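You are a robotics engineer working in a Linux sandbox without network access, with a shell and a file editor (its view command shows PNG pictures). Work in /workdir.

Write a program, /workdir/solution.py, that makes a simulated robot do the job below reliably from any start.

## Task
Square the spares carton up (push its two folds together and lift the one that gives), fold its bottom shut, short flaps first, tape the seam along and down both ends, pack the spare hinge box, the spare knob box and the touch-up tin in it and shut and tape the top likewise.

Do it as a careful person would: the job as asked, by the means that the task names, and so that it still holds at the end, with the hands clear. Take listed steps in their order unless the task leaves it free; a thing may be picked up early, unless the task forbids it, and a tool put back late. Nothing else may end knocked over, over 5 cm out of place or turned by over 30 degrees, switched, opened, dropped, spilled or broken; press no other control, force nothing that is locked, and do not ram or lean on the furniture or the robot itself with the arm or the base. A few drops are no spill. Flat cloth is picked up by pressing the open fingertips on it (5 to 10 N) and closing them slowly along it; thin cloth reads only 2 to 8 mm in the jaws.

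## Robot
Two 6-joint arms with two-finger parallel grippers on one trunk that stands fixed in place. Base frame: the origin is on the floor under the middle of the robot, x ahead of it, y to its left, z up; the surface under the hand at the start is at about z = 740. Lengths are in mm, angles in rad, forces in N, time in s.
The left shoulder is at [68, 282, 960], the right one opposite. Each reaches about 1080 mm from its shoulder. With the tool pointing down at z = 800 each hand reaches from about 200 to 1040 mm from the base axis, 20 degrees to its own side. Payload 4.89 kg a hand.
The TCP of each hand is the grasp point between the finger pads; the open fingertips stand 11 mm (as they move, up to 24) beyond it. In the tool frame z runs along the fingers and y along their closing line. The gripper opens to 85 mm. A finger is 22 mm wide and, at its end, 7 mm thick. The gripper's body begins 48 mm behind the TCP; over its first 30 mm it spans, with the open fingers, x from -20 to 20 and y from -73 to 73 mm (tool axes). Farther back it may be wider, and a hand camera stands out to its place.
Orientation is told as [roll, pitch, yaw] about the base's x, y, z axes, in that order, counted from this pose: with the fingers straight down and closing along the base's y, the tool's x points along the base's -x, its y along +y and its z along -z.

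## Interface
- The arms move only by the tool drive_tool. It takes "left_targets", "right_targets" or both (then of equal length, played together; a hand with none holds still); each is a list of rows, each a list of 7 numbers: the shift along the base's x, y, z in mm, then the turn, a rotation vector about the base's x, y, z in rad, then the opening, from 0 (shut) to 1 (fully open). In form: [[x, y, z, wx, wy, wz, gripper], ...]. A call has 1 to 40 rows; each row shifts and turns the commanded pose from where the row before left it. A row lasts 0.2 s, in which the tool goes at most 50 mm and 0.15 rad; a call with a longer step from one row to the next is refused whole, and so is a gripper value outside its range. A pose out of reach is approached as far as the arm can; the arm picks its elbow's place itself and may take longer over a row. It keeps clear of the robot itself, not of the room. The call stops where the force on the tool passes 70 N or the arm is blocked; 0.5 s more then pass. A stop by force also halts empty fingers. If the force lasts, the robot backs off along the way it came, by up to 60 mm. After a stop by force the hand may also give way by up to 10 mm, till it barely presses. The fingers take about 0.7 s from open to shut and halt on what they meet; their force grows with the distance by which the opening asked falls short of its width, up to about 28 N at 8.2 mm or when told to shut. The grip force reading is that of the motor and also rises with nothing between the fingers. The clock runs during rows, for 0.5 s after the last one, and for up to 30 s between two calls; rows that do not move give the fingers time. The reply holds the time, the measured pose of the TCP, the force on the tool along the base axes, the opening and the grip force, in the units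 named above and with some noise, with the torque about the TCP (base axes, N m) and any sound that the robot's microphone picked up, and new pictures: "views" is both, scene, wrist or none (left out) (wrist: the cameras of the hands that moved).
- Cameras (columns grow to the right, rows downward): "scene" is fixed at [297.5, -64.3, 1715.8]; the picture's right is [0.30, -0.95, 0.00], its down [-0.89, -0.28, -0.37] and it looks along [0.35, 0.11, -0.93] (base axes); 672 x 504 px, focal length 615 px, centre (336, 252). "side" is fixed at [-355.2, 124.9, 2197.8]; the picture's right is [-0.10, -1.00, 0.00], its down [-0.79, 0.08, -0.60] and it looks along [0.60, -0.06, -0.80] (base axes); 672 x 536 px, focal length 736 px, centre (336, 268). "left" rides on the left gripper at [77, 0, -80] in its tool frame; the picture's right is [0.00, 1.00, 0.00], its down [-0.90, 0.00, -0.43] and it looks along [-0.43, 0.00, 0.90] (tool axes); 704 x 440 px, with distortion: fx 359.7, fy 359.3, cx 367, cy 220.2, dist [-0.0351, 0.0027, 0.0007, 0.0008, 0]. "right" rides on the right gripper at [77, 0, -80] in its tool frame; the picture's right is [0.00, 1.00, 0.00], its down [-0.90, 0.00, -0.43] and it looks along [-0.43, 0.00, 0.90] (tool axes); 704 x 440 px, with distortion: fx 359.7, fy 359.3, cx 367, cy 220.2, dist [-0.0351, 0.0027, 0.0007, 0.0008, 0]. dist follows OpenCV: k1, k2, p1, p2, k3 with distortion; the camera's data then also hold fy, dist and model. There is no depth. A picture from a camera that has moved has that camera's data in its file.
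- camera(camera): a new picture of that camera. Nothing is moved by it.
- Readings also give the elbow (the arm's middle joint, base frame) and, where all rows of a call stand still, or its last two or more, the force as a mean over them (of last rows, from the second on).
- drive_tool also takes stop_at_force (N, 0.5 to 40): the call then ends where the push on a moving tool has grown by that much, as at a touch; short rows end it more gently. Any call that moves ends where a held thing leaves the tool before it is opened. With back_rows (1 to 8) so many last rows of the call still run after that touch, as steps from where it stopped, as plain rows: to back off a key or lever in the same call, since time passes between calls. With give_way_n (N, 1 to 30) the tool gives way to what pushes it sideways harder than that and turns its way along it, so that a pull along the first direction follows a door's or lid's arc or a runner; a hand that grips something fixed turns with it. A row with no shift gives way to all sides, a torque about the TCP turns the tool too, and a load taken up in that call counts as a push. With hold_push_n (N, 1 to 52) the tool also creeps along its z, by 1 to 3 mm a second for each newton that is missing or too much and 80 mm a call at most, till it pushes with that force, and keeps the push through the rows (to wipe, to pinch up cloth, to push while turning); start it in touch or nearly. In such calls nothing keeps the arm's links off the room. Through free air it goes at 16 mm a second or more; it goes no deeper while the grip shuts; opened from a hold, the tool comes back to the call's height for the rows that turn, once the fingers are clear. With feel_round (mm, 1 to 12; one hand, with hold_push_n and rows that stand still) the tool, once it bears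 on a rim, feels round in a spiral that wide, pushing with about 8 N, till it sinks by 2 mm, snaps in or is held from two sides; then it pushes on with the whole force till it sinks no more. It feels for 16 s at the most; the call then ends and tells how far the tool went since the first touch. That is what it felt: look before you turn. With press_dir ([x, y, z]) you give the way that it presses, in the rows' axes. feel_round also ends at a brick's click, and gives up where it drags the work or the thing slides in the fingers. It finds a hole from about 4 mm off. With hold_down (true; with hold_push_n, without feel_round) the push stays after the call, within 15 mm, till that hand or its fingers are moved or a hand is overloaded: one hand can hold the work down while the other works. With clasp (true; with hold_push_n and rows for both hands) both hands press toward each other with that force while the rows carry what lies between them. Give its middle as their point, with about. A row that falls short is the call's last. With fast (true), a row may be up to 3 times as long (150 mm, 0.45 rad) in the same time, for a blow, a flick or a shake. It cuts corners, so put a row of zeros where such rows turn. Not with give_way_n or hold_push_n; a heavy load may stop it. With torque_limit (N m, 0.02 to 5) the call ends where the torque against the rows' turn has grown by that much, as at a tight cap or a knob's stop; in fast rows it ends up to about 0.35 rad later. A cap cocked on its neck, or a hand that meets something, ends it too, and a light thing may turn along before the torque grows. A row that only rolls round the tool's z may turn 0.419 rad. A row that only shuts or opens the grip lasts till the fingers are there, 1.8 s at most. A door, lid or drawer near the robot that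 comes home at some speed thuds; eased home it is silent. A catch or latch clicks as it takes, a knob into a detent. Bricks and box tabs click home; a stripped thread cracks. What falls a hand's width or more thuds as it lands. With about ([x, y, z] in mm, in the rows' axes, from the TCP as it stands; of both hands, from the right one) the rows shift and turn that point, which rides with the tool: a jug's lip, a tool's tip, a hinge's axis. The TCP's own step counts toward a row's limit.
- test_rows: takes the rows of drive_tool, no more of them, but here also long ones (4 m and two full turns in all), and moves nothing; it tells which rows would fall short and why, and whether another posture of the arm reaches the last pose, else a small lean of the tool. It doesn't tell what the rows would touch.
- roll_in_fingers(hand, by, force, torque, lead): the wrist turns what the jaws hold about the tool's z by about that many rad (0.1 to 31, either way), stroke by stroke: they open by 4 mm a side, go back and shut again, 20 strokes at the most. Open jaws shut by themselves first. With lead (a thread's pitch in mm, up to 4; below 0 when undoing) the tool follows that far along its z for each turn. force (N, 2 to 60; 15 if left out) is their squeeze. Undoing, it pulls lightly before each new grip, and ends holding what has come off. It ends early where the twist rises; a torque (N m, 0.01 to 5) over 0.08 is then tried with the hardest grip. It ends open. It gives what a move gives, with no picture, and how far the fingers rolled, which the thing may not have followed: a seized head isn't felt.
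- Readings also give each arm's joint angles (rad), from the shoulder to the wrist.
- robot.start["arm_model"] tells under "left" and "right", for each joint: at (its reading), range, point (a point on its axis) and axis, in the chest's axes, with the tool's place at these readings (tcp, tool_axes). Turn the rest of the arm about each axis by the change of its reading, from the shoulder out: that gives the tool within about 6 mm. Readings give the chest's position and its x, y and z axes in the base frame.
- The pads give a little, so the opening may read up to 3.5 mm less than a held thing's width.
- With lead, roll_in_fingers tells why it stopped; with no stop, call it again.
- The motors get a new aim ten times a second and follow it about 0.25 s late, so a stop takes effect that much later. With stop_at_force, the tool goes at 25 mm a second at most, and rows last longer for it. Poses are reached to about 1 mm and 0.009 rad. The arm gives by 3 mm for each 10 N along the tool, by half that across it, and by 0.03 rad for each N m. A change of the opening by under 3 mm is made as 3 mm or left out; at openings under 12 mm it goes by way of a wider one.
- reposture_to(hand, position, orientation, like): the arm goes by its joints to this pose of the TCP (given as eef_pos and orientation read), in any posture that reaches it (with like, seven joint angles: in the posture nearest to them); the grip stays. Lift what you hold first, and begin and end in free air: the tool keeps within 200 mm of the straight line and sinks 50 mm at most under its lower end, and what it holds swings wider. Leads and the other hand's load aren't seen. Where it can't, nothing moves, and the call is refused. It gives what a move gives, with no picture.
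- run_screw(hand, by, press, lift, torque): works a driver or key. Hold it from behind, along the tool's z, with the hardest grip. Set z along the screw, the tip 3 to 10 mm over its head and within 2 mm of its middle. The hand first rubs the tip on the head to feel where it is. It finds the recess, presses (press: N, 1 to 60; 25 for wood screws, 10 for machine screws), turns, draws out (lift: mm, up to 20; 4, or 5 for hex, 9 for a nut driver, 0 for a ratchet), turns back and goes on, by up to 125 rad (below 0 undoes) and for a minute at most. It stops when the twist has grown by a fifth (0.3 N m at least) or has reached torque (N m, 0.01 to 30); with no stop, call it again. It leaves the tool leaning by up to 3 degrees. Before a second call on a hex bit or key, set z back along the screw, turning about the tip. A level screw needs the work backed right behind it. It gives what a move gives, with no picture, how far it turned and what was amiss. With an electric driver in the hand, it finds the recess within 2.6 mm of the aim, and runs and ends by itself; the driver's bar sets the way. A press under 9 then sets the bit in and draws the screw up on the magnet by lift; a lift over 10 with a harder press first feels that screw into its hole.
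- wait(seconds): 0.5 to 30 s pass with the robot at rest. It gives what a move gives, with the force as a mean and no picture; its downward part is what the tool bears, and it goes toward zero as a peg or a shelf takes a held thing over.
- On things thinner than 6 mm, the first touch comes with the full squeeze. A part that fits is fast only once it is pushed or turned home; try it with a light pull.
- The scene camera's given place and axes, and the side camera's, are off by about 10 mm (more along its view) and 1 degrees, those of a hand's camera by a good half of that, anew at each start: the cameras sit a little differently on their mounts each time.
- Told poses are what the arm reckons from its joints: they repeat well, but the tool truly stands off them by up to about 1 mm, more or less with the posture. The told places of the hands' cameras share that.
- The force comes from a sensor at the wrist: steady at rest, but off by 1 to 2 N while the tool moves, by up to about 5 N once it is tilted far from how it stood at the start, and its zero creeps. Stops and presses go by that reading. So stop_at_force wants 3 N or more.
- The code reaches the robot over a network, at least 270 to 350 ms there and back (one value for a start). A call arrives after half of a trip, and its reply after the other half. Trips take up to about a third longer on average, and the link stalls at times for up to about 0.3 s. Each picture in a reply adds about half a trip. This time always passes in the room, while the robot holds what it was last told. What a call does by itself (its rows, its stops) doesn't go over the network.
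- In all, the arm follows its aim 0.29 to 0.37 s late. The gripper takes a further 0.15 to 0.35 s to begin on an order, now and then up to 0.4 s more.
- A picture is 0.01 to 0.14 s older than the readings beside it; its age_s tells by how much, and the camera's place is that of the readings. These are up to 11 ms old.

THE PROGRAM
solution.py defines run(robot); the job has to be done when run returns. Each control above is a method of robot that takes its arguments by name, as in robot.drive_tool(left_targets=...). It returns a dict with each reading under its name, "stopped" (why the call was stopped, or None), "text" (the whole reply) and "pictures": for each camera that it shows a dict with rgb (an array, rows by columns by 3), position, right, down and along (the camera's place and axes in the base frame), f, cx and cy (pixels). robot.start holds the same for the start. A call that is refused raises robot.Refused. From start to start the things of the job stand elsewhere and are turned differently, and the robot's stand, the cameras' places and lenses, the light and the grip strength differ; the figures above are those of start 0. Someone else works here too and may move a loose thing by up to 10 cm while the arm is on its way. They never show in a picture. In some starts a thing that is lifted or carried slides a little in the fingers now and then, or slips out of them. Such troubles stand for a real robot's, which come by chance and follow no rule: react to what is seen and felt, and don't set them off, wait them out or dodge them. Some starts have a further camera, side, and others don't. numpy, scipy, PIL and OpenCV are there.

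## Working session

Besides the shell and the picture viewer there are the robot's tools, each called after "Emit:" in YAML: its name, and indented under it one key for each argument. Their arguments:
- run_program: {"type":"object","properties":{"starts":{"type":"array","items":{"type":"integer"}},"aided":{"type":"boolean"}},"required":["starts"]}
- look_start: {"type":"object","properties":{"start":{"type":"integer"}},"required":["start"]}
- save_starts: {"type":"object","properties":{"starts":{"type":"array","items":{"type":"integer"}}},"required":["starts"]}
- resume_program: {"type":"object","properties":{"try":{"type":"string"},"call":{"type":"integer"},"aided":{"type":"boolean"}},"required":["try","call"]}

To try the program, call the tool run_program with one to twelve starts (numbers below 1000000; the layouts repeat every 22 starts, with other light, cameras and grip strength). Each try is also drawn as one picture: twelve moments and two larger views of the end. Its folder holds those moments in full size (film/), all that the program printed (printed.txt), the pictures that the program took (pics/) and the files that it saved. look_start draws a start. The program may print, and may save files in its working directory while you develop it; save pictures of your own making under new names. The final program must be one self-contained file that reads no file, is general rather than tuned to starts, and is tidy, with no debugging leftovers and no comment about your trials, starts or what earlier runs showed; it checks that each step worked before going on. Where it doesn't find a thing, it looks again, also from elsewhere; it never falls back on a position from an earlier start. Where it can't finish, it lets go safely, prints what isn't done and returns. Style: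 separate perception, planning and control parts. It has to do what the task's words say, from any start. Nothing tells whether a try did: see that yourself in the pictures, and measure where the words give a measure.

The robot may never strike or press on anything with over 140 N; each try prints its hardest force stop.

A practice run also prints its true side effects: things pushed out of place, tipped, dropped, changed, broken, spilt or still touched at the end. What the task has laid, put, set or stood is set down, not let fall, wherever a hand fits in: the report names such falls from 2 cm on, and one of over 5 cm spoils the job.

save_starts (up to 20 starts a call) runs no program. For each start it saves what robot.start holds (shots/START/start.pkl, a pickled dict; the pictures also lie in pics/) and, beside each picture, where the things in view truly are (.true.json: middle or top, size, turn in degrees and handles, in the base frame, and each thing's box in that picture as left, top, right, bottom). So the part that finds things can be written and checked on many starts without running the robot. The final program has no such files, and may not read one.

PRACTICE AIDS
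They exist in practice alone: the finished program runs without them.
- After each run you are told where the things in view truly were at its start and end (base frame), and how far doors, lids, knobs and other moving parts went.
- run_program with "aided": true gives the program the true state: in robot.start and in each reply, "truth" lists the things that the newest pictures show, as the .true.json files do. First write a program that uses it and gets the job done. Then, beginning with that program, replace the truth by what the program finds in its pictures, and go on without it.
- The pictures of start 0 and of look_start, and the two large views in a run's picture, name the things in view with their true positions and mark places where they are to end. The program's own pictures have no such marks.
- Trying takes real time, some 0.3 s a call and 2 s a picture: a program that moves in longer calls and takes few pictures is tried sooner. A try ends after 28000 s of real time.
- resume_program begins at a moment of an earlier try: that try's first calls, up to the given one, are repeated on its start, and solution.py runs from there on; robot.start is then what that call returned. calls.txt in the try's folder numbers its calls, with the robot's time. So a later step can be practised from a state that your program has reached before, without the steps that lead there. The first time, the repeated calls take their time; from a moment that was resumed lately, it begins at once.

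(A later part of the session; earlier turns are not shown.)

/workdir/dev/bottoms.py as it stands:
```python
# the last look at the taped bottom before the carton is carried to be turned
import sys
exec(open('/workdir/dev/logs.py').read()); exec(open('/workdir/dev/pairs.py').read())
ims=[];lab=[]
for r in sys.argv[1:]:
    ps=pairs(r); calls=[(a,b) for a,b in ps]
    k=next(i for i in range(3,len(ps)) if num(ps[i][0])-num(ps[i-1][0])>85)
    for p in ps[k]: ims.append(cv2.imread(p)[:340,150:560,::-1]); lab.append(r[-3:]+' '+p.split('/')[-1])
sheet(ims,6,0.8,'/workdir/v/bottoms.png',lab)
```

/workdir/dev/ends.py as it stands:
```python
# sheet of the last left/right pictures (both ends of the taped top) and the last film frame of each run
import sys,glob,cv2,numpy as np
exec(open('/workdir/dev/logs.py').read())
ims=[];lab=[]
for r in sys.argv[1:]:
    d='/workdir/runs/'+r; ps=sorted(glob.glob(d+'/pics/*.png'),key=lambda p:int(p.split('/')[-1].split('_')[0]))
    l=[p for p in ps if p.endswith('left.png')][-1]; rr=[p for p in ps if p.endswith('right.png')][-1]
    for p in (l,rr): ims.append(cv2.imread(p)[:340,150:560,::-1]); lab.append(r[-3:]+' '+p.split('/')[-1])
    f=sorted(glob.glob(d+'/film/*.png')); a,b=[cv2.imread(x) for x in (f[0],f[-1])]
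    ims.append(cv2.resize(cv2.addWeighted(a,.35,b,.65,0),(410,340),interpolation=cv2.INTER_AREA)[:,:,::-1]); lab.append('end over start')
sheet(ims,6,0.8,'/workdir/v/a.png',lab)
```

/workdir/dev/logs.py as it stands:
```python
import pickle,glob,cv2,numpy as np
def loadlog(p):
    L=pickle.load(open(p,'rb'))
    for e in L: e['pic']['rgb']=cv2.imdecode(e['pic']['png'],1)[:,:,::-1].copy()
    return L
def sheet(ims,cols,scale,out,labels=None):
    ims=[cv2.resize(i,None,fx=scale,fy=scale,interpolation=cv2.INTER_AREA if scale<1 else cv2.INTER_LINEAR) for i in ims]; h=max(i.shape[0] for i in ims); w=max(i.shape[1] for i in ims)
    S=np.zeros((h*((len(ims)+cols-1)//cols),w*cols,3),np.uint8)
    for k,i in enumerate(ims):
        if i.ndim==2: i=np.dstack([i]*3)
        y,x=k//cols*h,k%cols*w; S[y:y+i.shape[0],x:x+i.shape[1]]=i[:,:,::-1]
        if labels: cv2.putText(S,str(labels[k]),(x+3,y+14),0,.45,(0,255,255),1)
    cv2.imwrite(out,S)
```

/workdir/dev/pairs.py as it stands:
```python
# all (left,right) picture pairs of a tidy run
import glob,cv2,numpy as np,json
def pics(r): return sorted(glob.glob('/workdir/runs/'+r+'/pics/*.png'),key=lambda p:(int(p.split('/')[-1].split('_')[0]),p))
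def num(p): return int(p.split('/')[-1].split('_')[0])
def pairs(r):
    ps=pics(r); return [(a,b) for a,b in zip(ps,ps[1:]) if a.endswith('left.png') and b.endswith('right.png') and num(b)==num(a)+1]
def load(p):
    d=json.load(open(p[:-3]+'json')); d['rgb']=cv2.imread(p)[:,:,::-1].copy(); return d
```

Emit:
run_program:
  starts: [222,223,224,225,226,227,228,229,230,231]

```text
start 222: the program ran to its end; ended at 2375 s after 784 calls; force stops 0; side effects: none; picture: runs/054_start222/film.png
truly, at the start (base frame, mm): spares carton middle [687.0, -130.0, 742.0], turned -31.0 degrees; spare hinge box middle [523.0, -9.0, 760.0], turned -38.0 degrees; spares carton inside top [664.0, -168.0, 828.0], turned -31.0 degrees; spare knob box middle [616.0, 71.0, 760.0], turned 77.0 degrees; touch-up tin middle [519.0, 134.0, 761.0], turned -81.0 degrees; spares carton left bottom flap middle [611.0, -189.0, 749.0], turned to 0.0 degrees (shut 90.0, open 0.0); spares carton front bottom flap middle [639.0, -210.0, 742.0], turned to 0.0 degrees (shut 90.0, open 0.0); spares carton left wall middle [657.0, -112.0, 749.0], turned to 2.0 degrees (shut 90.0, open 0.0); spares carton back bottom flap middle [784.0, -299.0, 752.0], turned to 0.0 degrees (shut 90.0, open 0.0); spares carton left top flap middle [704.0, -35.0, 749.0], turned to 0.0 degrees (shut 90.0, open 0.0); spares carton right bottom flap middle [816.0, -313.0, 745.0], turned to -0.0 degrees (shut 90.0, open 0.0); spares carton back wall middle [832.0, -218.0, 752.0], turned to 178.0 degrees (shut 90.0, open 0.0); spares carton front top flap middle [736.0, -50.0, 742.0], turned to 0.0 degrees (shut 90.0, open 0.0); spares carton right wall middle [863.0, -237.0, 745.0], turned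 to 2.0 degrees (shut 90.0, open 0.0)
truly, at the end (base frame, mm): spares carton middle [646.0, -43.0, 792.0], turned -37.0 degrees; spare hinge box middle [574.0, -137.0, 763.0], turned -126.0 degrees; spares carton inside top [594.0, -112.0, 748.0], turned -37.0 degrees; spare knob box middle [574.0, -137.0, 803.0], turned 54.0 degrees; touch-up tin middle [623.0, -70.0, 764.0], turned 139.0 degrees
truly, parts that move: spares carton left bottom flap turns from 90 (shut) to 0 (open) degrees: 0 at the start, 0 to 163 on the way, 89.7 at the end; spares carton front bottom flap turns from 90 (shut) to 0 (open) degrees: 0 at the start, 0 to 90.3 on the way, 90 at the end; spares carton left wall turns from 90 (shut) to 0 (open) degrees: 2 at the start, 2 to 128 on the way, 89.2 at the end; spares carton back bottom flap turns from 90 (shut) to 0 (open) degrees: 0 at the start, 0 to 90.3 on the way, 90 at the end; spares carton left top flap turns from 90 (shut) to 0 (open) degrees: 0 at the start, 0 to 164.9 on the way, 90 at the end; spares carton right bottom flap turns from 90 (shut) to 0 (open) degrees: -0 at the start, -0 to 165.7 on the way, 89.7 at the end; spares carton back wall turns from 90 (shut) to 0 (open) degrees: 178 at the start, 52 to 178 on the way, 90.8 at the end; spares carton front top flap turns from 90 (shut) to 0 (open) degrees: 0 at the start, 0 to 90.3 on the way, 90.3 at the end
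Trouble in the step 'clear the working space': a held thing left the fingers.
Trouble in the step 'clear the working space': a held thing left the fingers.
Trouble in the step 'tape its bottom': a held thing left the fingers.
Trouble in the step 'pack the touch-up tin': a held thing left the fingers.
Trouble in the step 'pack the touch-up tin': the touch-up tin was not found lying flat and free.
Trouble in the step 'pack the touch-up tin': the touch-up tin was not found lying flat and free.
Trouble in the step 'pack the touch-up tin': the touch-up tin was not found lying flat and free.
Trouble in the step 'tape its top': a held thing left the fingers.
The carton is packed, shut and taped.

start 223: the program ran to its end; ended at 1292 s after 470 calls; force stops 0; side effects: none; picture: runs/054_start223/film.png
truly, at the start (base frame, mm): spares carton middle [670.0, -300.0, 742.0], turned -45.0 degrees; spare hinge box middle [544.0, 25.0, 760.0], turned 167.0 degrees; spares carton inside top [639.0, -332.0, 828.0], turned -45.0 degrees; spare knob box middle [535.0, -149.0, 760.0], turned 44.0 degrees; touch-up tin middle [621.0, 141.0, 761.0], turned -90.0 degrees; spares carton back bottom flap middle [724.0, -487.0, 752.0], turned to 0.0 degrees (shut 90.0, open 0.0); spares carton front bottom flap middle [604.0, -367.0, 742.0], turned to 0.0 degrees (shut 90.0, open 0.0); spares carton left bottom flap middle [582.0, -339.0, 749.0], turned to 0.0 degrees (shut 90.0, open 0.0); spares carton back wall middle [790.0, -421.0, 752.0], turned to 178.0 degrees (shut 90.0, open 0.0); spares carton right bottom flap middle [751.0, -509.0, 745.0], turned to -0.0 degrees (shut 90.0, open 0.0); spares carton left wall middle [645.0, -275.0, 749.0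], turned to 2.0 degrees (shut 90.0, open 0.0); spares carton right wall middle [815.0, -446.0, 745.0], turned to 2.0 degrees (shut 90.0, open 0.0); spares carton back top flap middle [857.0, -354.0, 752.0], turned to 0.0 degrees (shut 90.0, open 0.0); spares carton front top flap middle [737.0, -234.0, 742.0], turned to 0.0 degrees (shut 90.0, open 0.0); spares carton left top flap middle [709.0, -212.0, 749.0], turned to 0.0 degrees (shut 90.0, open 0.0); spares carton right top flap middle [879.0, -382.0, 745.0], turned to -0.0 degrees (shut 90.0, open 0.0)
truly, at the end (base frame, mm): spares carton middle [648.0, -114.0, 792.0], turned -49.0 degrees; spare hinge box middle [562.0, -193.0, 763.0], turned 41.0 degrees; spares carton inside top [582.0, -170.0, 748.0], turned -49.0 degrees; spare knob box middle [563.0, -194.0, 803.0], turned -139.0 degrees; touch-up tin middle [626.0, -137.0, 764.0], turned 11.0 degrees; right bar cabinet top drawer middle [498.0, 643.0, 767.0], slid to 0.0 (shut 0.0, open 460.0)
truly, parts that move: spares carton back bottom flap turns from 90 (shut) to 0 (open) degrees: 0 at the start, 0 to 90.3 on the way, 90 at the end; spares carton front bottom flap turns from 90 (shut) to 0 (open) degrees: 0 at the start, 0 to 90.3 on the way, 90 at the end; spares carton left bottom flap turns from 90 (shut) to 0 (open) degrees: 0 at the start, 0 to 164 on the way, 89.7 at the end; spares carton back wall turns from 90 (shut) to 0 (open) degrees: 178 at the start, 52 to 178 on the way, 91.5 at the end; spares carton right bottom flap turns from 90 (shut) to 0 (open) degrees: -0 at the start, -0 to 164.9 on the way, 89.7 at the end; spares carton left wall turns from 90 (shut) to 0 (open) degrees: 2 at the start, 2 to 128 on the way, 88.5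 at the end; spares carton right wall turns from 90 (shut) to 0 (open) degrees: 2 at the start, 2 to 128 on the way, 88.5 at the end; spares carton back top flap turns from 90 (shut) to 0 (open) degrees: 0 at the start, -0.1 to 90.3 on the way, 90.1 at the end
The carton is packed, shut and taped.

start 224: the program ran to its end; ended at 1438 s after 524 calls; force stops 0; side effects: none; picture: runs/054_start224/film.png
truly, at the start (base frame, mm): spares carton middle [696.0, -202.0, 742.0], turned -45.0 degrees; spare hinge box middle [491.0, -148.0, 760.0], turned 142.0 degrees; spares carton inside top [665.0, -233.0, 828.0], turned -45.0 degrees; spare knob box middle [450.0, 24.0, 760.0], turned 103.0 degrees; touch-up tin middle [611.0, -47.0, 761.0], turned -93.0 degrees; spares carton front bottom flap middle [630.0, -268.0, 742.0], turned to 0.0 degrees (shut 90.0, open 0.0); spares carton left bottom flap middle [608.0, -240.0, 749.0], turned to 0.0 degrees (shut 90.0, open 0.0); spares carton back bottom flap middle [750.0, -388.0, 752.0], turned to 0.0 degrees (shut 90.0, open 0.0); spares carton right bottom flap middle [778.0, -410.0, 745.0], turned to -0.0 degrees (shut 90.0, open 0.0); spares carton left wall middle [672.0, -177.0, 749.0], turned to 2.0 degrees (shut 90.0, open 0.0); spares carton back wall middle [817.0, -322.0, 752.0], turned to 178.0 degrees (shut 90.0, open 0.0); spares carton right wall middle [842.0, -347.0, 745.0], turned to 2.0 degrees (shut 90.0, open 0.0); spares carton left top flap middle [735.0, -113.0, 749.0], turned to 0.0 degrees (shut 90.0, open 0.0); spares carton front top flap middle [763.0, -135.0, 742.0], turned to 0.0 degrees (shut 90.0, open 0.0); spares carton back top flap middle [883.0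, -255.0, 752.0], turned to 0.0 degrees (shut 90.0, open 0.0); spares carton right top flap middle [905.0, -283.0, 745.0], turned to -0.0 degrees (shut 90.0, open 0.0)
truly, at the end (base frame, mm): spares carton middle [647.0, -110.0, 792.0], turned -48.0 degrees; spare hinge box middle [560.0, -188.0, 763.0], turned 42.0 degrees; spares carton inside top [583.0, -168.0, 748.0], turned -48.0 degrees; spare knob box middle [559.0, -191.0, 803.0], turned 42.0 degrees; touch-up tin middle [622.0, -132.0, 764.0], turned -3.0 degrees; right bar cabinet top drawer middle [498.0, 643.0, 767.0], slid to 0.0 (shut 0.0, open 460.0)
truly, parts that move: spares carton front bottom flap turns from 90 (shut) to 0 (open) degrees: 0 at the start, 0 to 90.3 on the way, 90 at the end; spares carton left bottom flap turns from 90 (shut) to 0 (open) degrees: 0 at the start, 0 to 164 on the way, 89.7 at the end; spares carton back bottom flap turns from 90 (shut) to 0 (open) degrees: 0 at the start, 0 to 90.3 on the way, 90 at the end; spares carton right bottom flap turns from 90 (shut) to 0 (open) degrees: -0 at the start, -0 to 163 on the way, 89.7 at the end; spares carton left wall turns from 90 (shut) to 0 (open) degrees: 2 at the start, 2 to 128 on the way, 89.2 at the end; spares carton back wall turns from 90 (shut) to 0 (open) degrees: 178 at the start, 52 to 178 on the way, 90.8 at the end; spares carton right wall turns from 90 (shut) to 0 (open) degrees: 2 at the start, 2 to 128 on the way, 89.2 at the end; spares carton left top flap turns from 90 (shut) to 0 (open) degrees: 0 at the start, 0 to 165 on the way, 90 at the end
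Trouble in the step 'clear the working space': a held thing left the fingers.
Trouble in the step 'tape its bottom': a held thing left the fingers.
The carton is packed, shut and taped.

start 225: the program ran to its end; ended at 1327 s after 477 calls; force stops 0; side effects: none; picture: runs/054_start225/film.png
truly, at the start (base frame, mm): spares carton middle [705.0, -119.0, 742.0], turned -41.0 degrees; spare hinge box middle [477.0, -70.0, 760.0], turned 45.0 degrees; spares carton inside top [676.0, -152.0, 828.0], turned -41.0 degrees; spare knob box middle [566.0, 0.0, 760.0], turned -49.0 degrees; touch-up tin middle [616.0, 100.0, 761.0], turned -163.0 degrees; spares carton left bottom flap middle [620.0, -164.0, 749.0], turned to 0.0 degrees (shut 90.0, open 0.0); spares carton front bottom flap middle [644.0, -190.0, 742.0], turned to 0.0 degrees (shut 90.0, open 0.0); spares carton back bottom flap middle [772.0, -301.0, 752.0], turned to 0.0 degrees (shut 90.0, open 0.0); spares carton left wall middle [678.0, -96.0, 749.0], turned to 2.0 degrees (shut 90.0, open 0.0); spares carton left top flap middle [737.0, -28.0, 749.0], turned to 0.0 degrees (shut 90.0, open 0.0); spares carton right bottom flap middle [801.0, -321.0, 745.0], turned to -0.0 degrees (shut 90.0, open 0.0); spares carton back wall middle [834.0, -230.0, 752.0], turned to 178.0 degrees (shut 90.0, open 0.0); spares carton front top flap middle [766.0, -48.0, 742.0], turned to 0.0 degrees (shut 90.0, open 0.0); spares carton back top flap middle [895.0, -159.0, 752.0], turned to 0.0 degrees (shut 90.0, open 0.0)
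truly, at the end (base frame, mm): spares carton middle [642.0, -35.0, 792.0], turned -38.0 degrees; spare hinge box middle [571.0, -130.0, 763.0], turned 51.0 degrees; spares carton inside top [589.0, -103.0, 748.0], turned -38.0 degrees; spare knob box middle [569.0, -129.0, 803.0], turned -128.0 degrees; touch-up tin middle [621.0, -64.0, 764.0], turned -69.0 degrees; right bar cabinet top drawer middle [533.0, 678.0, 767.0], slid to 0.0 (shut 0.0, open 460.0)
truly, parts that move: spares carton left bottom flap turns from 90 (shut) to 0 (open) degrees: 0 at the start, 0 to 162.9 on the way, 89.7 at the end; spares carton front bottom flap turns from 90 (shut) to 0 (open) degrees: 0 at the start, 0 to 90.3 on the way, 90 at the end; spares carton back bottom flap turns from 90 (shut) to 0 (open) degrees: 0 at the start, 0 to 90.3 on the way, 90 at the end; spares carton left wall turns from 90 (shut) to 0 (open) degrees: 2 at the start, 2 to 126.8 on the way, 87.9 at the end; spares carton left top flap turns from 90 (shut) to 0 (open) degrees: 0 at the start, 0 to 165.6 on the way, 90.2 at the end; spares carton right bottom flap turns from 90 (shut) to 0 (open) degrees: -0 at the start, -0 to 164 on the way, 89.7 at the end; spares carton back wall turns from 90 (shut) to 0 (open) degrees: 178 at the start, 53.2 to 178 on the way, 92.1 at the end; spares carton front top flap turns from 90 (shut) to 0 (open) degrees: 0 at the start, 0 to 90.3 on the way, 90.3 at the end
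The carton is packed, shut and taped.

start 226: the program ran to its end; ended at 1317 s after 492 calls; force stops 0; side effects: none; picture: runs/054_start226/film.png
truly, at the start (base frame, mm): spares carton middle [646.0, -124.0, 742.0], turned -23.0 degrees; spare hinge box middle [476.0, 32.0, 760.0], turned -77.0 degrees; spares carton inside top [629.0, -165.0, 828.0], turned -23.0 degrees; spare knob box middle [616.0, 238.0, 760.0], turned 131.0 degrees; touch-up tin middle [740.0, 105.0, 761.0], turned 163.0 degrees; spares carton left bottom flap middle [578.0, -193.0, 749.0], turned to 0.0 degrees (shut 90.0, open 0.0); spares carton front bottom flap middle [609.0, -210.0, 742.0], turned to 0.0 degrees (shut 90.0, open 0.0); spares carton left wall middle [614.0, -110.0, 749.0], turned to 2.0 degrees (shut 90.0, open 0.0); spares carton back bottom flap middle [765.0, -277.0, 752.0], turned to 0.0 degrees (shut 90.0, open 0.0); spares carton right bottom flap middle [799.0, -287.0, 745.0], turned to -0.0 degrees (shut 90.0, open 0.0); spares carton back wall middle [802.0, -190.0, 752.0], turned to 178.0 degrees (shut 90.0, open 0.0); spares carton left top flap middle [649.0, -27.0, 749.0], turned to 0.0 degrees (shut 90.0, open 0.0); spares carton front top flap middle [683.0, -37.0, 742.0], turned to 0.0 degrees (shut 90.0, open 0.0); spares carton right wall middle [835.0, -204.0, 745.0], turned to 2.0 degrees (shut 90.0, open 0.0); spares carton back top flap middle [839.0, -104.0, 752.0], turned to 0.0 degrees (shut 90.0, open 0.0); spares carton right top flap middle [870.0, -121.0, 745.0], turned to -0.0 degrees (shut 90.0, open 0.0)
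truly, at the end (base frame, mm): spares carton middle [656.0, 18.0, 792.0], turned -37.0 degrees; spare hinge box middle [587.0, -75.0, 763.0], turned -127.0 degrees; spares carton inside top [604.0, -51.0, 748.0], turned -37.0 degrees; spare knob box middle [588.0, -73.0, 803.0], turned 53.0 degrees; touch-up tin middle [636.0, -9.0, 764.0], turned -158.0 degrees
truly, parts that move: spares carton left bottom flap turns from 90 (shut) to 0 (open) degrees: 0 at the start, 0 to 163.3 on the way, 89.7 at the end; spares carton front bottom flap turns from 90 (shut) to 0 (open) degrees: 0 at the start, 0 to 90.3 on the way, 90 at the end; spares carton left wall turns from 90 (shut) to 0 (open) degrees: 2 at the start, 2 to 128.5 on the way, 89.6 at the end; spares carton back bottom flap turns from 90 (shut) to 0 (open) degrees: 0 at the start, 0 to 90.3 on the way, 90 at the end; spares carton right bottom flap turns from 90 (shut) to 0 (open) degrees: -0 at the start, -0 to 165.3 on the way, 89.7 at the end; spares carton back wall turns from 90 (shut) to 0 (open) degrees: 178 at the start, 51.5 to 178 on the way, 90.4 at the end; spares carton left top flap turns from 90 (shut) to 0 (open) degrees: 0 at the start, 0 to 163 on the way, 90 at the end; spares carton front top flap turns from 90 (shut) to 0 (open) degrees: 0 at the start, -0.7 to 90.3 on the way, 90.3 at the end
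The carton is packed, shut and taped.

start 227: the program ran to its end; ended at 1302 s after 480 calls; force stops 0; side effects: none; picture: runs/054_start227/film.png
truly, at the start (base frame, mm): spares carton middle [718.0, -85.0, 742.0], turned -66.0 degrees; spare hinge box middle [429.0, 63.0, 760.0], turned 24.0 degrees; spares carton inside top [678.0, -103.0, 828.0], turned -66.0 degrees; spare knob box middle [543.0, 98.0, 760.0], turned -50.0 degrees; touch-up tin middle [552.0, 228.0, 761.0], turned -160.0 degrees; carton leaflet middle [918.0, 128.0, 873.0], turned -45.0 degrees; spares carton back bottom flap middle [702.0, -279.0, 752.0], turned to 0.0 degrees (shut 90.0, open 0.0); spares carton front bottom flap middle [633.0, -123.0, 742.0], turned to 0.0 degrees (shut 90.0, open 0.0); spares carton left bottom flap middle [622.0, -90.0, 749.0], turned to 0.0 degrees (shut 90.0, open 0.0); spares carton right bottom flap middle [720.0, -309.0, 745.0], turned to -0.0 degrees (shut 90.0, open 0.0); spares carton back wall middle [788.0, -240.0, 752.0], turned to 178.0 degrees (shut 90.0, open 0.0); spares carton left wall middle [704.0, -53.0, 749.0], turned to 2.0 degrees (shut 90.0, open 0.0); spares carton right wall middle [802.0, -273.0, 745.0], turned to 2.0 degrees (shut 90.0, open 0.0)
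truly, at the end (base frame, mm): spares carton middle [660.0, 15.0, 792.0], turned -37.0 degrees; spare hinge box middle [587.0, -80.0, 763.0], turned -126.0 degrees; spares carton inside top [608.0, -54.0, 748.0], turned -37.0 degrees; spare knob box middle [588.0, -79.0, 803.0], turned 54.0 degrees; touch-up tin middle [637.0, -11.0, 764.0], turned -122.0 degrees
truly, parts that move: spares carton back bottom flap turns from 90 (shut) to 0 (open) degrees: 0 at the start, 0 to 90.3 on the way, 90 at the end; spares carton front bottom flap turns from 90 (shut) to 0 (open) degrees: 0 at the start, 0 to 90.3 on the way, 90 at the end; spares carton left bottom flap turns from 90 (shut) to 0 (open) degrees: 0 at the start, 0 to 163.4 on the way, 89.7 at the end; spares carton right bottom flap turns from 90 (shut) to 0 (open) degrees: -0 at the start, -0 to 164 on the way, 89.7 at the end; spares carton back wall turns from 90 (shut) to 0 (open) degrees: 178 at the start, 52.3 to 178 on the way, 90.7 at the end; spares carton left wall turns from 90 (shut) to 0 (open) degrees: 2 at the start, 2 to 127.7 on the way, 89.3 at the end; spares carton right wall turns from 90 (shut) to 0 (open) degrees: 2 at the start, 2 to 127.7 on the way, 89.3 at the end; spares carton left top flap turns from 90 (shut) to 0 (open) degrees: 0 at the start, 0 to 163.3 on the way, 90 at the end
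The carton is packed, shut and taped.

start 228: the program ran to its end; ended at 1583 s after 566 calls; force stops 0; side effects: none; picture: runs/054_start228/film.png
truly, at the start (base frame, mm): spares carton middle [732.0, -95.0, 742.0], turned -45.0 degrees; spare hinge box middle [530.0, 52.0, 760.0], turned -56.0 degrees; spares carton inside top [700.0, -127.0, 828.0], turned -45.0 degrees; spare knob box middle [651.0, 81.0, 760.0], turned -147.0 degrees; touch-up tin middle [402.0, 2.0, 761.0], turned -128.0 degrees; spares carton back bottom flap middle [786.0, -282.0, 752.0], turned to 0.0 degrees (shut 90.0, open 0.0); spares carton right bottom flap middle [813.0, -304.0, 745.0], turned to -0.0 degrees (shut 90.0, open 0.0); spares carton back wall middle [852.0, -216.0, 752.0], turned to 178.0 degrees (shut 90.0, open 0.0); spares carton front bottom flap middle [666.0, -162.0, 742.0], turned to 0.0 degrees (shut 90.0, open 0.0); spares carton left bottom flap middle [643.0, -134.0, 749.0], turned to 0.0 degrees (shut 90.0, open 0.0); spares carton left wall middle [707.0, -71.0, 749.0], turned to 2.0 degrees (shut 90.0, open 0.0); spares carton left top flap middle [771.0, -7.0, 749.0], turned to 0.0 degrees (shut 90.0, open 0.0); spares carton back top flap middle [918.0, -149.0, 752.0], turned to 0.0 degrees (shut 90.0, open 0.0); spares carton front top flap middle [798.0, -29.0, 742.0], turned to 0.0 degrees (shut 90.0, open 0.0); red tape gun middle [1047.0, -397.0, 769.0], turned 55.0 degrees; carton leaflet middle [996.0, 49.0, 873.0], turned -45.0 degrees
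truly, at the end (base frame, mm): spares carton middle [655.0, 21.0, 792.0], turned -36.0 degrees; spare hinge box middle [586.0, -77.0, 763.0], turned -126.0 degrees; spares carton inside top [604.0, -49.0, 748.0], turned -36.0 degrees; spare knob box middle [585.0, -78.0, 803.0], turned 55.0 degrees; touch-up tin middle [634.0, -8.0, 764.0], turned -58.0 degrees
truly, parts that move: spares carton back bottom flap turns from 90 (shut) to 0 (open) degrees: 0 at the start, 0 to 90.3 on the way, 90 at the end; spares carton right bottom flap turns from 90 (shut) to 0 (open) degrees: -0 at the start, -0 to 164.4 on the way, 89.7 at the end; spares carton back wall turns from 90 (shut) to 0 (open) degrees: 178 at the start, 52.5 to 178 on the way, 91 at the end; spares carton front bottom flap turns from 90 (shut) to 0 (open) degrees: 0 at the start, 0 to 90.3 on the way, 90 at the end; spares carton left bottom flap turns from 90 (shut) to 0 (open) degrees: 0 at the start, 0 to 165.2 on the way, 89.7 at the end; spares carton left wall turns from 90 (shut) to 0 (open) degrees: 2 at the start, 2 to 127.5 on the way, 89 at the end; spares carton left top flap turns from 90 (shut) to 0 (open) degrees: 0 at the start, 0 to 165.1 on the way, 90 at the end; spares carton back top flap turns from 90 (shut) to 0 (open) degrees: 0 at the start, 0 to 90.3 on the way, 90.2 at the end
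Trouble in the step 'clear the working space': a held thing left the fingers.
Trouble in the step 'pack the spare knob box': a held thing left the fingers.
Trouble in the step 'pack the spare knob box': a held thing left the fingers.
Trouble in the step 'pack the spare knob box': a held thing left the fingers.
The carton is packed, shut and taped.

start 229: the program ran to its end; ended at 1277 s after 485 calls; force stops 0; side effects: none; picture: runs/054_start229/film.png
truly, at the start (base frame, mm): spares carton middle [716.0, -197.0, 742.0], turned -33.0 degrees; spare hinge box middle [441.0, -56.0, 760.0], turned -58.0 degrees; spares carton inside top [692.0, -234.0, 828.0], turned -33.0 degrees; spare knob box middle [584.0, 102.0, 760.0], turned -138.0 degrees; touch-up tin middle [586.0, -25.0, 761.0], turned 19.0 degrees; spares carton left bottom flap middle [638.0, -253.0, 749.0], turned to 0.0 degrees (shut 90.0, open 0.0); spares carton front bottom flap middle [665.0, -276.0, 742.0], turned to 0.0 degrees (shut 90.0, open 0.0); spares carton left wall middle [687.0, -178.0, 749.0], turned to 2.0 degrees (shut 90.0, open 0.0); spares carton back bottom flap middle [807.0, -369.0, 752.0], turned to 0.0 degrees (shut 90.0, open 0.0); spares carton left top flap middle [736.0, -103.0, 749.0], turned to 0.0 degrees (shut 90.0, open 0.0); spares carton back wall middle [858.0, -290.0, 752.0], turned to 178.0 degrees (shut 90.0, open 0.0); spares carton front top flap middle [768.0, -119.0, 742.0], turned to 0.0 degrees (shut 90.0, open 0.0); spares carton back top flap middle [910.0, -212.0, 752.0], turned to 0.0 degrees (shut 90.0, open 0.0)
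truly, at the end (base frame, mm): spares carton middle [640.0, -34.0, 792.0], turned -38.0 degrees; spare hinge box middle [570.0, -126.0, 763.0], turned -129.0 degrees; spares carton inside top [587.0, -102.0, 748.0], turned -38.0 degrees; spare knob box middle [572.0, -127.0, 803.0], turned 52.0 degrees; touch-up tin middle [622.0, -62.0, 764.0], turned 85.0 degrees; right bar cabinet top drawer middle [533.0, 678.0, 767.0], slid to 0.0 (shut 0.0, open 460.0)
truly, parts that move: spares carton left bottom flap turns from 90 (shut) to 0 (open) degrees: 0 at the start, 0 to 163.2 on the way, 89.7 at the end; spares carton front bottom flap turns from 90 (shut) to 0 (open) degrees: 0 at the start, 0 to 90.3 on the way, 90 at the end; spares carton left wall turns from 90 (shut) to 0 (open) degrees: 2 at the start, 2 to 127.3 on the way, 87.9 at the end; spares carton back bottom flap turns from 90 (shut) to 0 (open) degrees: 0 at the start, 0 to 90.3 on the way, 90 at the end; spares carton left top flap turns from 90 (shut) to 0 (open) degrees: 0 at the start, 0 to 164.6 on the way, 90 at the end; spares carton back wall turns from 90 (shut) to 0 (open) degrees: 178 at the start, 52.7 to 178 on the way, 92.1 at the end; spares carton front top flap turns from 90 (shut) to 0 (open) degrees: 0 at the start, -0.1 to 90.3 on the way, 90.3 at the end; spares carton back top flap turns from 90 (shut) to 0 (open) degrees: 0 at the start, 0 to 90.3 on the way, 90.1 at the end
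The carton is packed, shut and taped.

start 230: the program ran to its end; ended at 1268 s after 465 calls; force stops 0; side effects: none; picture: runs/054_start230/film.png
truly, at the start (base frame, mm): spares carton middle [739.0, -117.0, 742.0], turned -64.0 degrees; spare hinge box middle [398.0, -10.0, 760.0], turned -178.0 degrees; spares carton inside top [699.0, -137.0, 828.0], turned -64.0 degrees; spare knob box middle [488.0, -85.0, 760.0], turned -174.0 degrees; touch-up tin middle [607.0, 209.0, 761.0], turned -160.0 degrees; spares carton back bottom flap middle [728.0, -311.0, 752.0], turned to 0.0 degrees (shut 90.0, open 0.0); spares carton right bottom flap middle [747.0, -341.0, 745.0], turned to -0.0 degrees (shut 90.0, open 0.0); spares carton front bottom flap middle [655.0, -158.0, 742.0], turned to 0.0 degrees (shut 90.0, open 0.0); spares carton left bottom flap middle [643.0, -125.0, 749.0], turned to 0.0 degrees (shut 90.0, open 0.0); spares carton back wall middle [813.0, -270.0, 752.0], turned to 178.0 degrees (shut 90.0, open 0.0); spares carton right wall middle [828.0, -302.0, 745.0], turned to 2.0 degrees (shut 90.0, open 0.0); spares carton left wall middle [724.0, -86.0, 749.0], turned to 2.0 degrees (shut 90.0, open 0.0); carton leaflet middle [951.0, 38.0, 873.0], turned -52.0 degrees
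truly, at the end (base frame, mm): spares carton middle [647.0, -41.0, 792.0], turned -37.0 degrees; spare hinge box middle [574.0, -136.0, 763.0], turned 54.0 degrees; spares carton inside top [595.0, -111.0, 748.0], turned -37.0 degrees; spare knob box middle [575.0, -136.0, 803.0], turned -127.0 degrees; touch-up tin middle [624.0, -69.0, 764.0], turned -76.0 degrees
truly, parts that move: spares carton back bottom flap turns from 90 (shut) to 0 (open) degrees: 0 at the start, 0 to 90.3 on the way, 90 at the end; spares carton right bottom flap turns from 90 (shut) to 0 (open) degrees: -0 at the start, -0 to 164 on the way, 89.7 at the end; spares carton front bottom flap turns from 90 (shut) to 0 (open) degrees: 0 at the start, 0 to 90.3 on the way, 90 at the end; spares carton left bottom flap turns from 90 (shut) to 0 (open) degrees: 0 at the start, 0 to 165.5 on the way, 89.7 at the end; spares carton back wall turns from 90 (shut) to 0 (open) degrees: 178 at the start, 51.6 to 178 on the way, 91 at the end; spares carton right wall turns from 90 (shut) to 0 (open) degrees: 2 at the start, 2 to 128.4 on the way, 89 at the end; spares carton left wall turns from 90 (shut) to 0 (open) degrees: 2 at the start, 2 to 128.4 on the way, 89 at the end; spares carton left top flap turns from 90 (shut) to 0 (open) degrees: 0 at the start, 0 to 166.4 on the way, 90.6 at the end
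The carton is packed, shut and taped.

start 231: the program ran to its end; ended at 1380 s after 502 calls; force stops 0; side effects: none; picture: runs/054_start231/film.png
truly, at the start (base frame, mm): spares carton middle [661.0, -95.0, 742.0], turned -45.0 degrees; spare hinge box middle [368.0, -16.0, 760.0], turned 152.0 degrees; spares carton inside top [630.0, -127.0, 828.0], turned -45.0 degrees; spare knob box middle [409.0, 112.0, 760.0], turned 24.0 degrees; touch-up tin middle [564.0, 195.0, 761.0], turned 140.0 degrees; spares carton back bottom flap middle [715.0, -282.0, 752.0], turned to 0.0 degrees (shut 90.0, open 0.0); spares carton back wall middle [781.0, -216.0, 752.0], turned to 178.0 degrees (shut 90.0, open 0.0); spares carton front bottom flap middle [595.0, -162.0, 742.0], turned to 0.0 degrees (shut 90.0, open 0.0); red tape gun middle [976.0, -397.0, 769.0], turned 55.0 degrees; spares carton back top flap middle [848.0, -149.0, 752.0], turned to 0.0 degrees (shut 90.0, open 0.0); spares carton left top flap middle [700.0, -7.0, 749.0], turned to 0.0 degrees (shut 90.0, open 0.0); spares carton left bottom flap middle [573.0, -134.0, 749.0], turned to 0.0 degrees (shut 90.0, open 0.0); carton leaflet middle [925.0, 49.0, 873.0], turned -45.0 degrees; spares carton front top flap middle [727.0, -29.0, 742.0], turned to 0.0 degrees (shut 90.0, open 0.0); spares carton left wall middle [636.0, -71.0, 749.0], turned to 2.0 degrees (shut 90.0, open 0.0)
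truly, at the end (base frame, mm): spares carton middle [640.0, -36.0, 792.0], turned -37.0 degrees; spare hinge box middle [566.0, -131.0, 763.0], turned 54.0 degrees; spares carton inside top [587.0, -105.0, 748.0], turned -37.0 degrees; spare knob box middle [571.0, -130.0, 803.0], turned -126.0 degrees; touch-up tin middle [616.0, -64.0, 764.0], turned 171.0 degrees
truly, parts that move: spares carton back bottom flap turns from 90 (shut) to 0 (open) degrees: 0 at the start, 0 to 90.3 on the way, 90 at the end; spares carton back wall turns from 90 (shut) to 0 (open) degrees: 178 at the start, 51.6 to 178 on the way, 90.7 at the end; spares carton front bottom flap turns from 90 (shut) to 0 (open) degrees: 0 at the start, 0 to 90.3 on the way, 90 at the end; spares carton back top flap turns from 90 (shut) to 0 (open) degrees: 0 at the start, 0 to 90.3 on the way, 90.2 at the end; spares carton left top flap turns from 90 (shut) to 0 (open) degrees: 0 at the start, 0 to 165.3 on the way, 90 at the end; spares carton left bottom flap turns from 90 (shut) to 0 (open) degrees: 0 at the start, 0 to 164.2 on the way, 89.7 at the end; spares carton front top flap turns from 90 (shut) to 0 (open) degrees: 0 at the start, 0 to 90.3 on the way, 90.3 at the end; spares carton left wall turns from 90 (shut) to 0 (open) degrees: 2 at the start, 2 to 128.4 on the way, 89.3 at the end
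Trouble in the step 'pack the touch-up tin': a held thing left the fingers.
The carton is packed, shut and taped.
```

```bash
cd /workdir && cmp solution.py solution_052.py && echo same && R=$(for s in 222 223 224 225 226 227 228 229 230 231; do echo 054_start$s; done) && python3 dev/ends.py $R; python3 dev/bottoms.py $R; ls -la v/a.png v/bottoms.png; for s in 222 224 228 231; do echo == $s; cat runs/054_start$s/printed.txt; done
```

```text
same
-rw-r--r-- 1 agent agent 3860574 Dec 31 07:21 v/a.png
-rw-r--r-- 1 agent agent 2634695 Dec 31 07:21 v/bottoms.png
== 222
Trouble in the step 'clear the working space': a held thing left the fingers.
Trouble in the step 'clear the working space': a held thing left the fingers.
Trouble in the step 'tape its bottom': a held thing left the fingers.
Trouble in the step 'pack the touch-up tin': a held thing left the fingers.
Trouble in the step 'pack the touch-up tin': the touch-up tin was not found lying flat and free.
Trouble in the step 'pack the touch-up tin': the touch-up tin was not found lying flat and free.
Trouble in the step 'pack the touch-up tin': the touch-up tin was not found lying flat and free.
Trouble in the step 'tape its top': a held thing left the fingers.
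The carton is packed, shut and taped.
== 224
Trouble in the step 'clear the working space': a held thing left the fingers.
Trouble in the step 'tape its bottom': a held thing left the fingers.
The carton is packed, shut and taped.
== 228
Trouble in the step 'clear the working space': a held thing left the fingers.
Trouble in the step 'pack the spare knob box': a held thing left the fingers.
Trouble in the step 'pack the spare knob box': a held thing left the fingers.
Trouble in the step 'pack the spare knob box': a held thing left the fingers.
The carton is packed, shut and taped.
== 231
Trouble in the step 'pack the touch-up tin': a held thing left the fingers.
The carton is packed, shut and taped.
```

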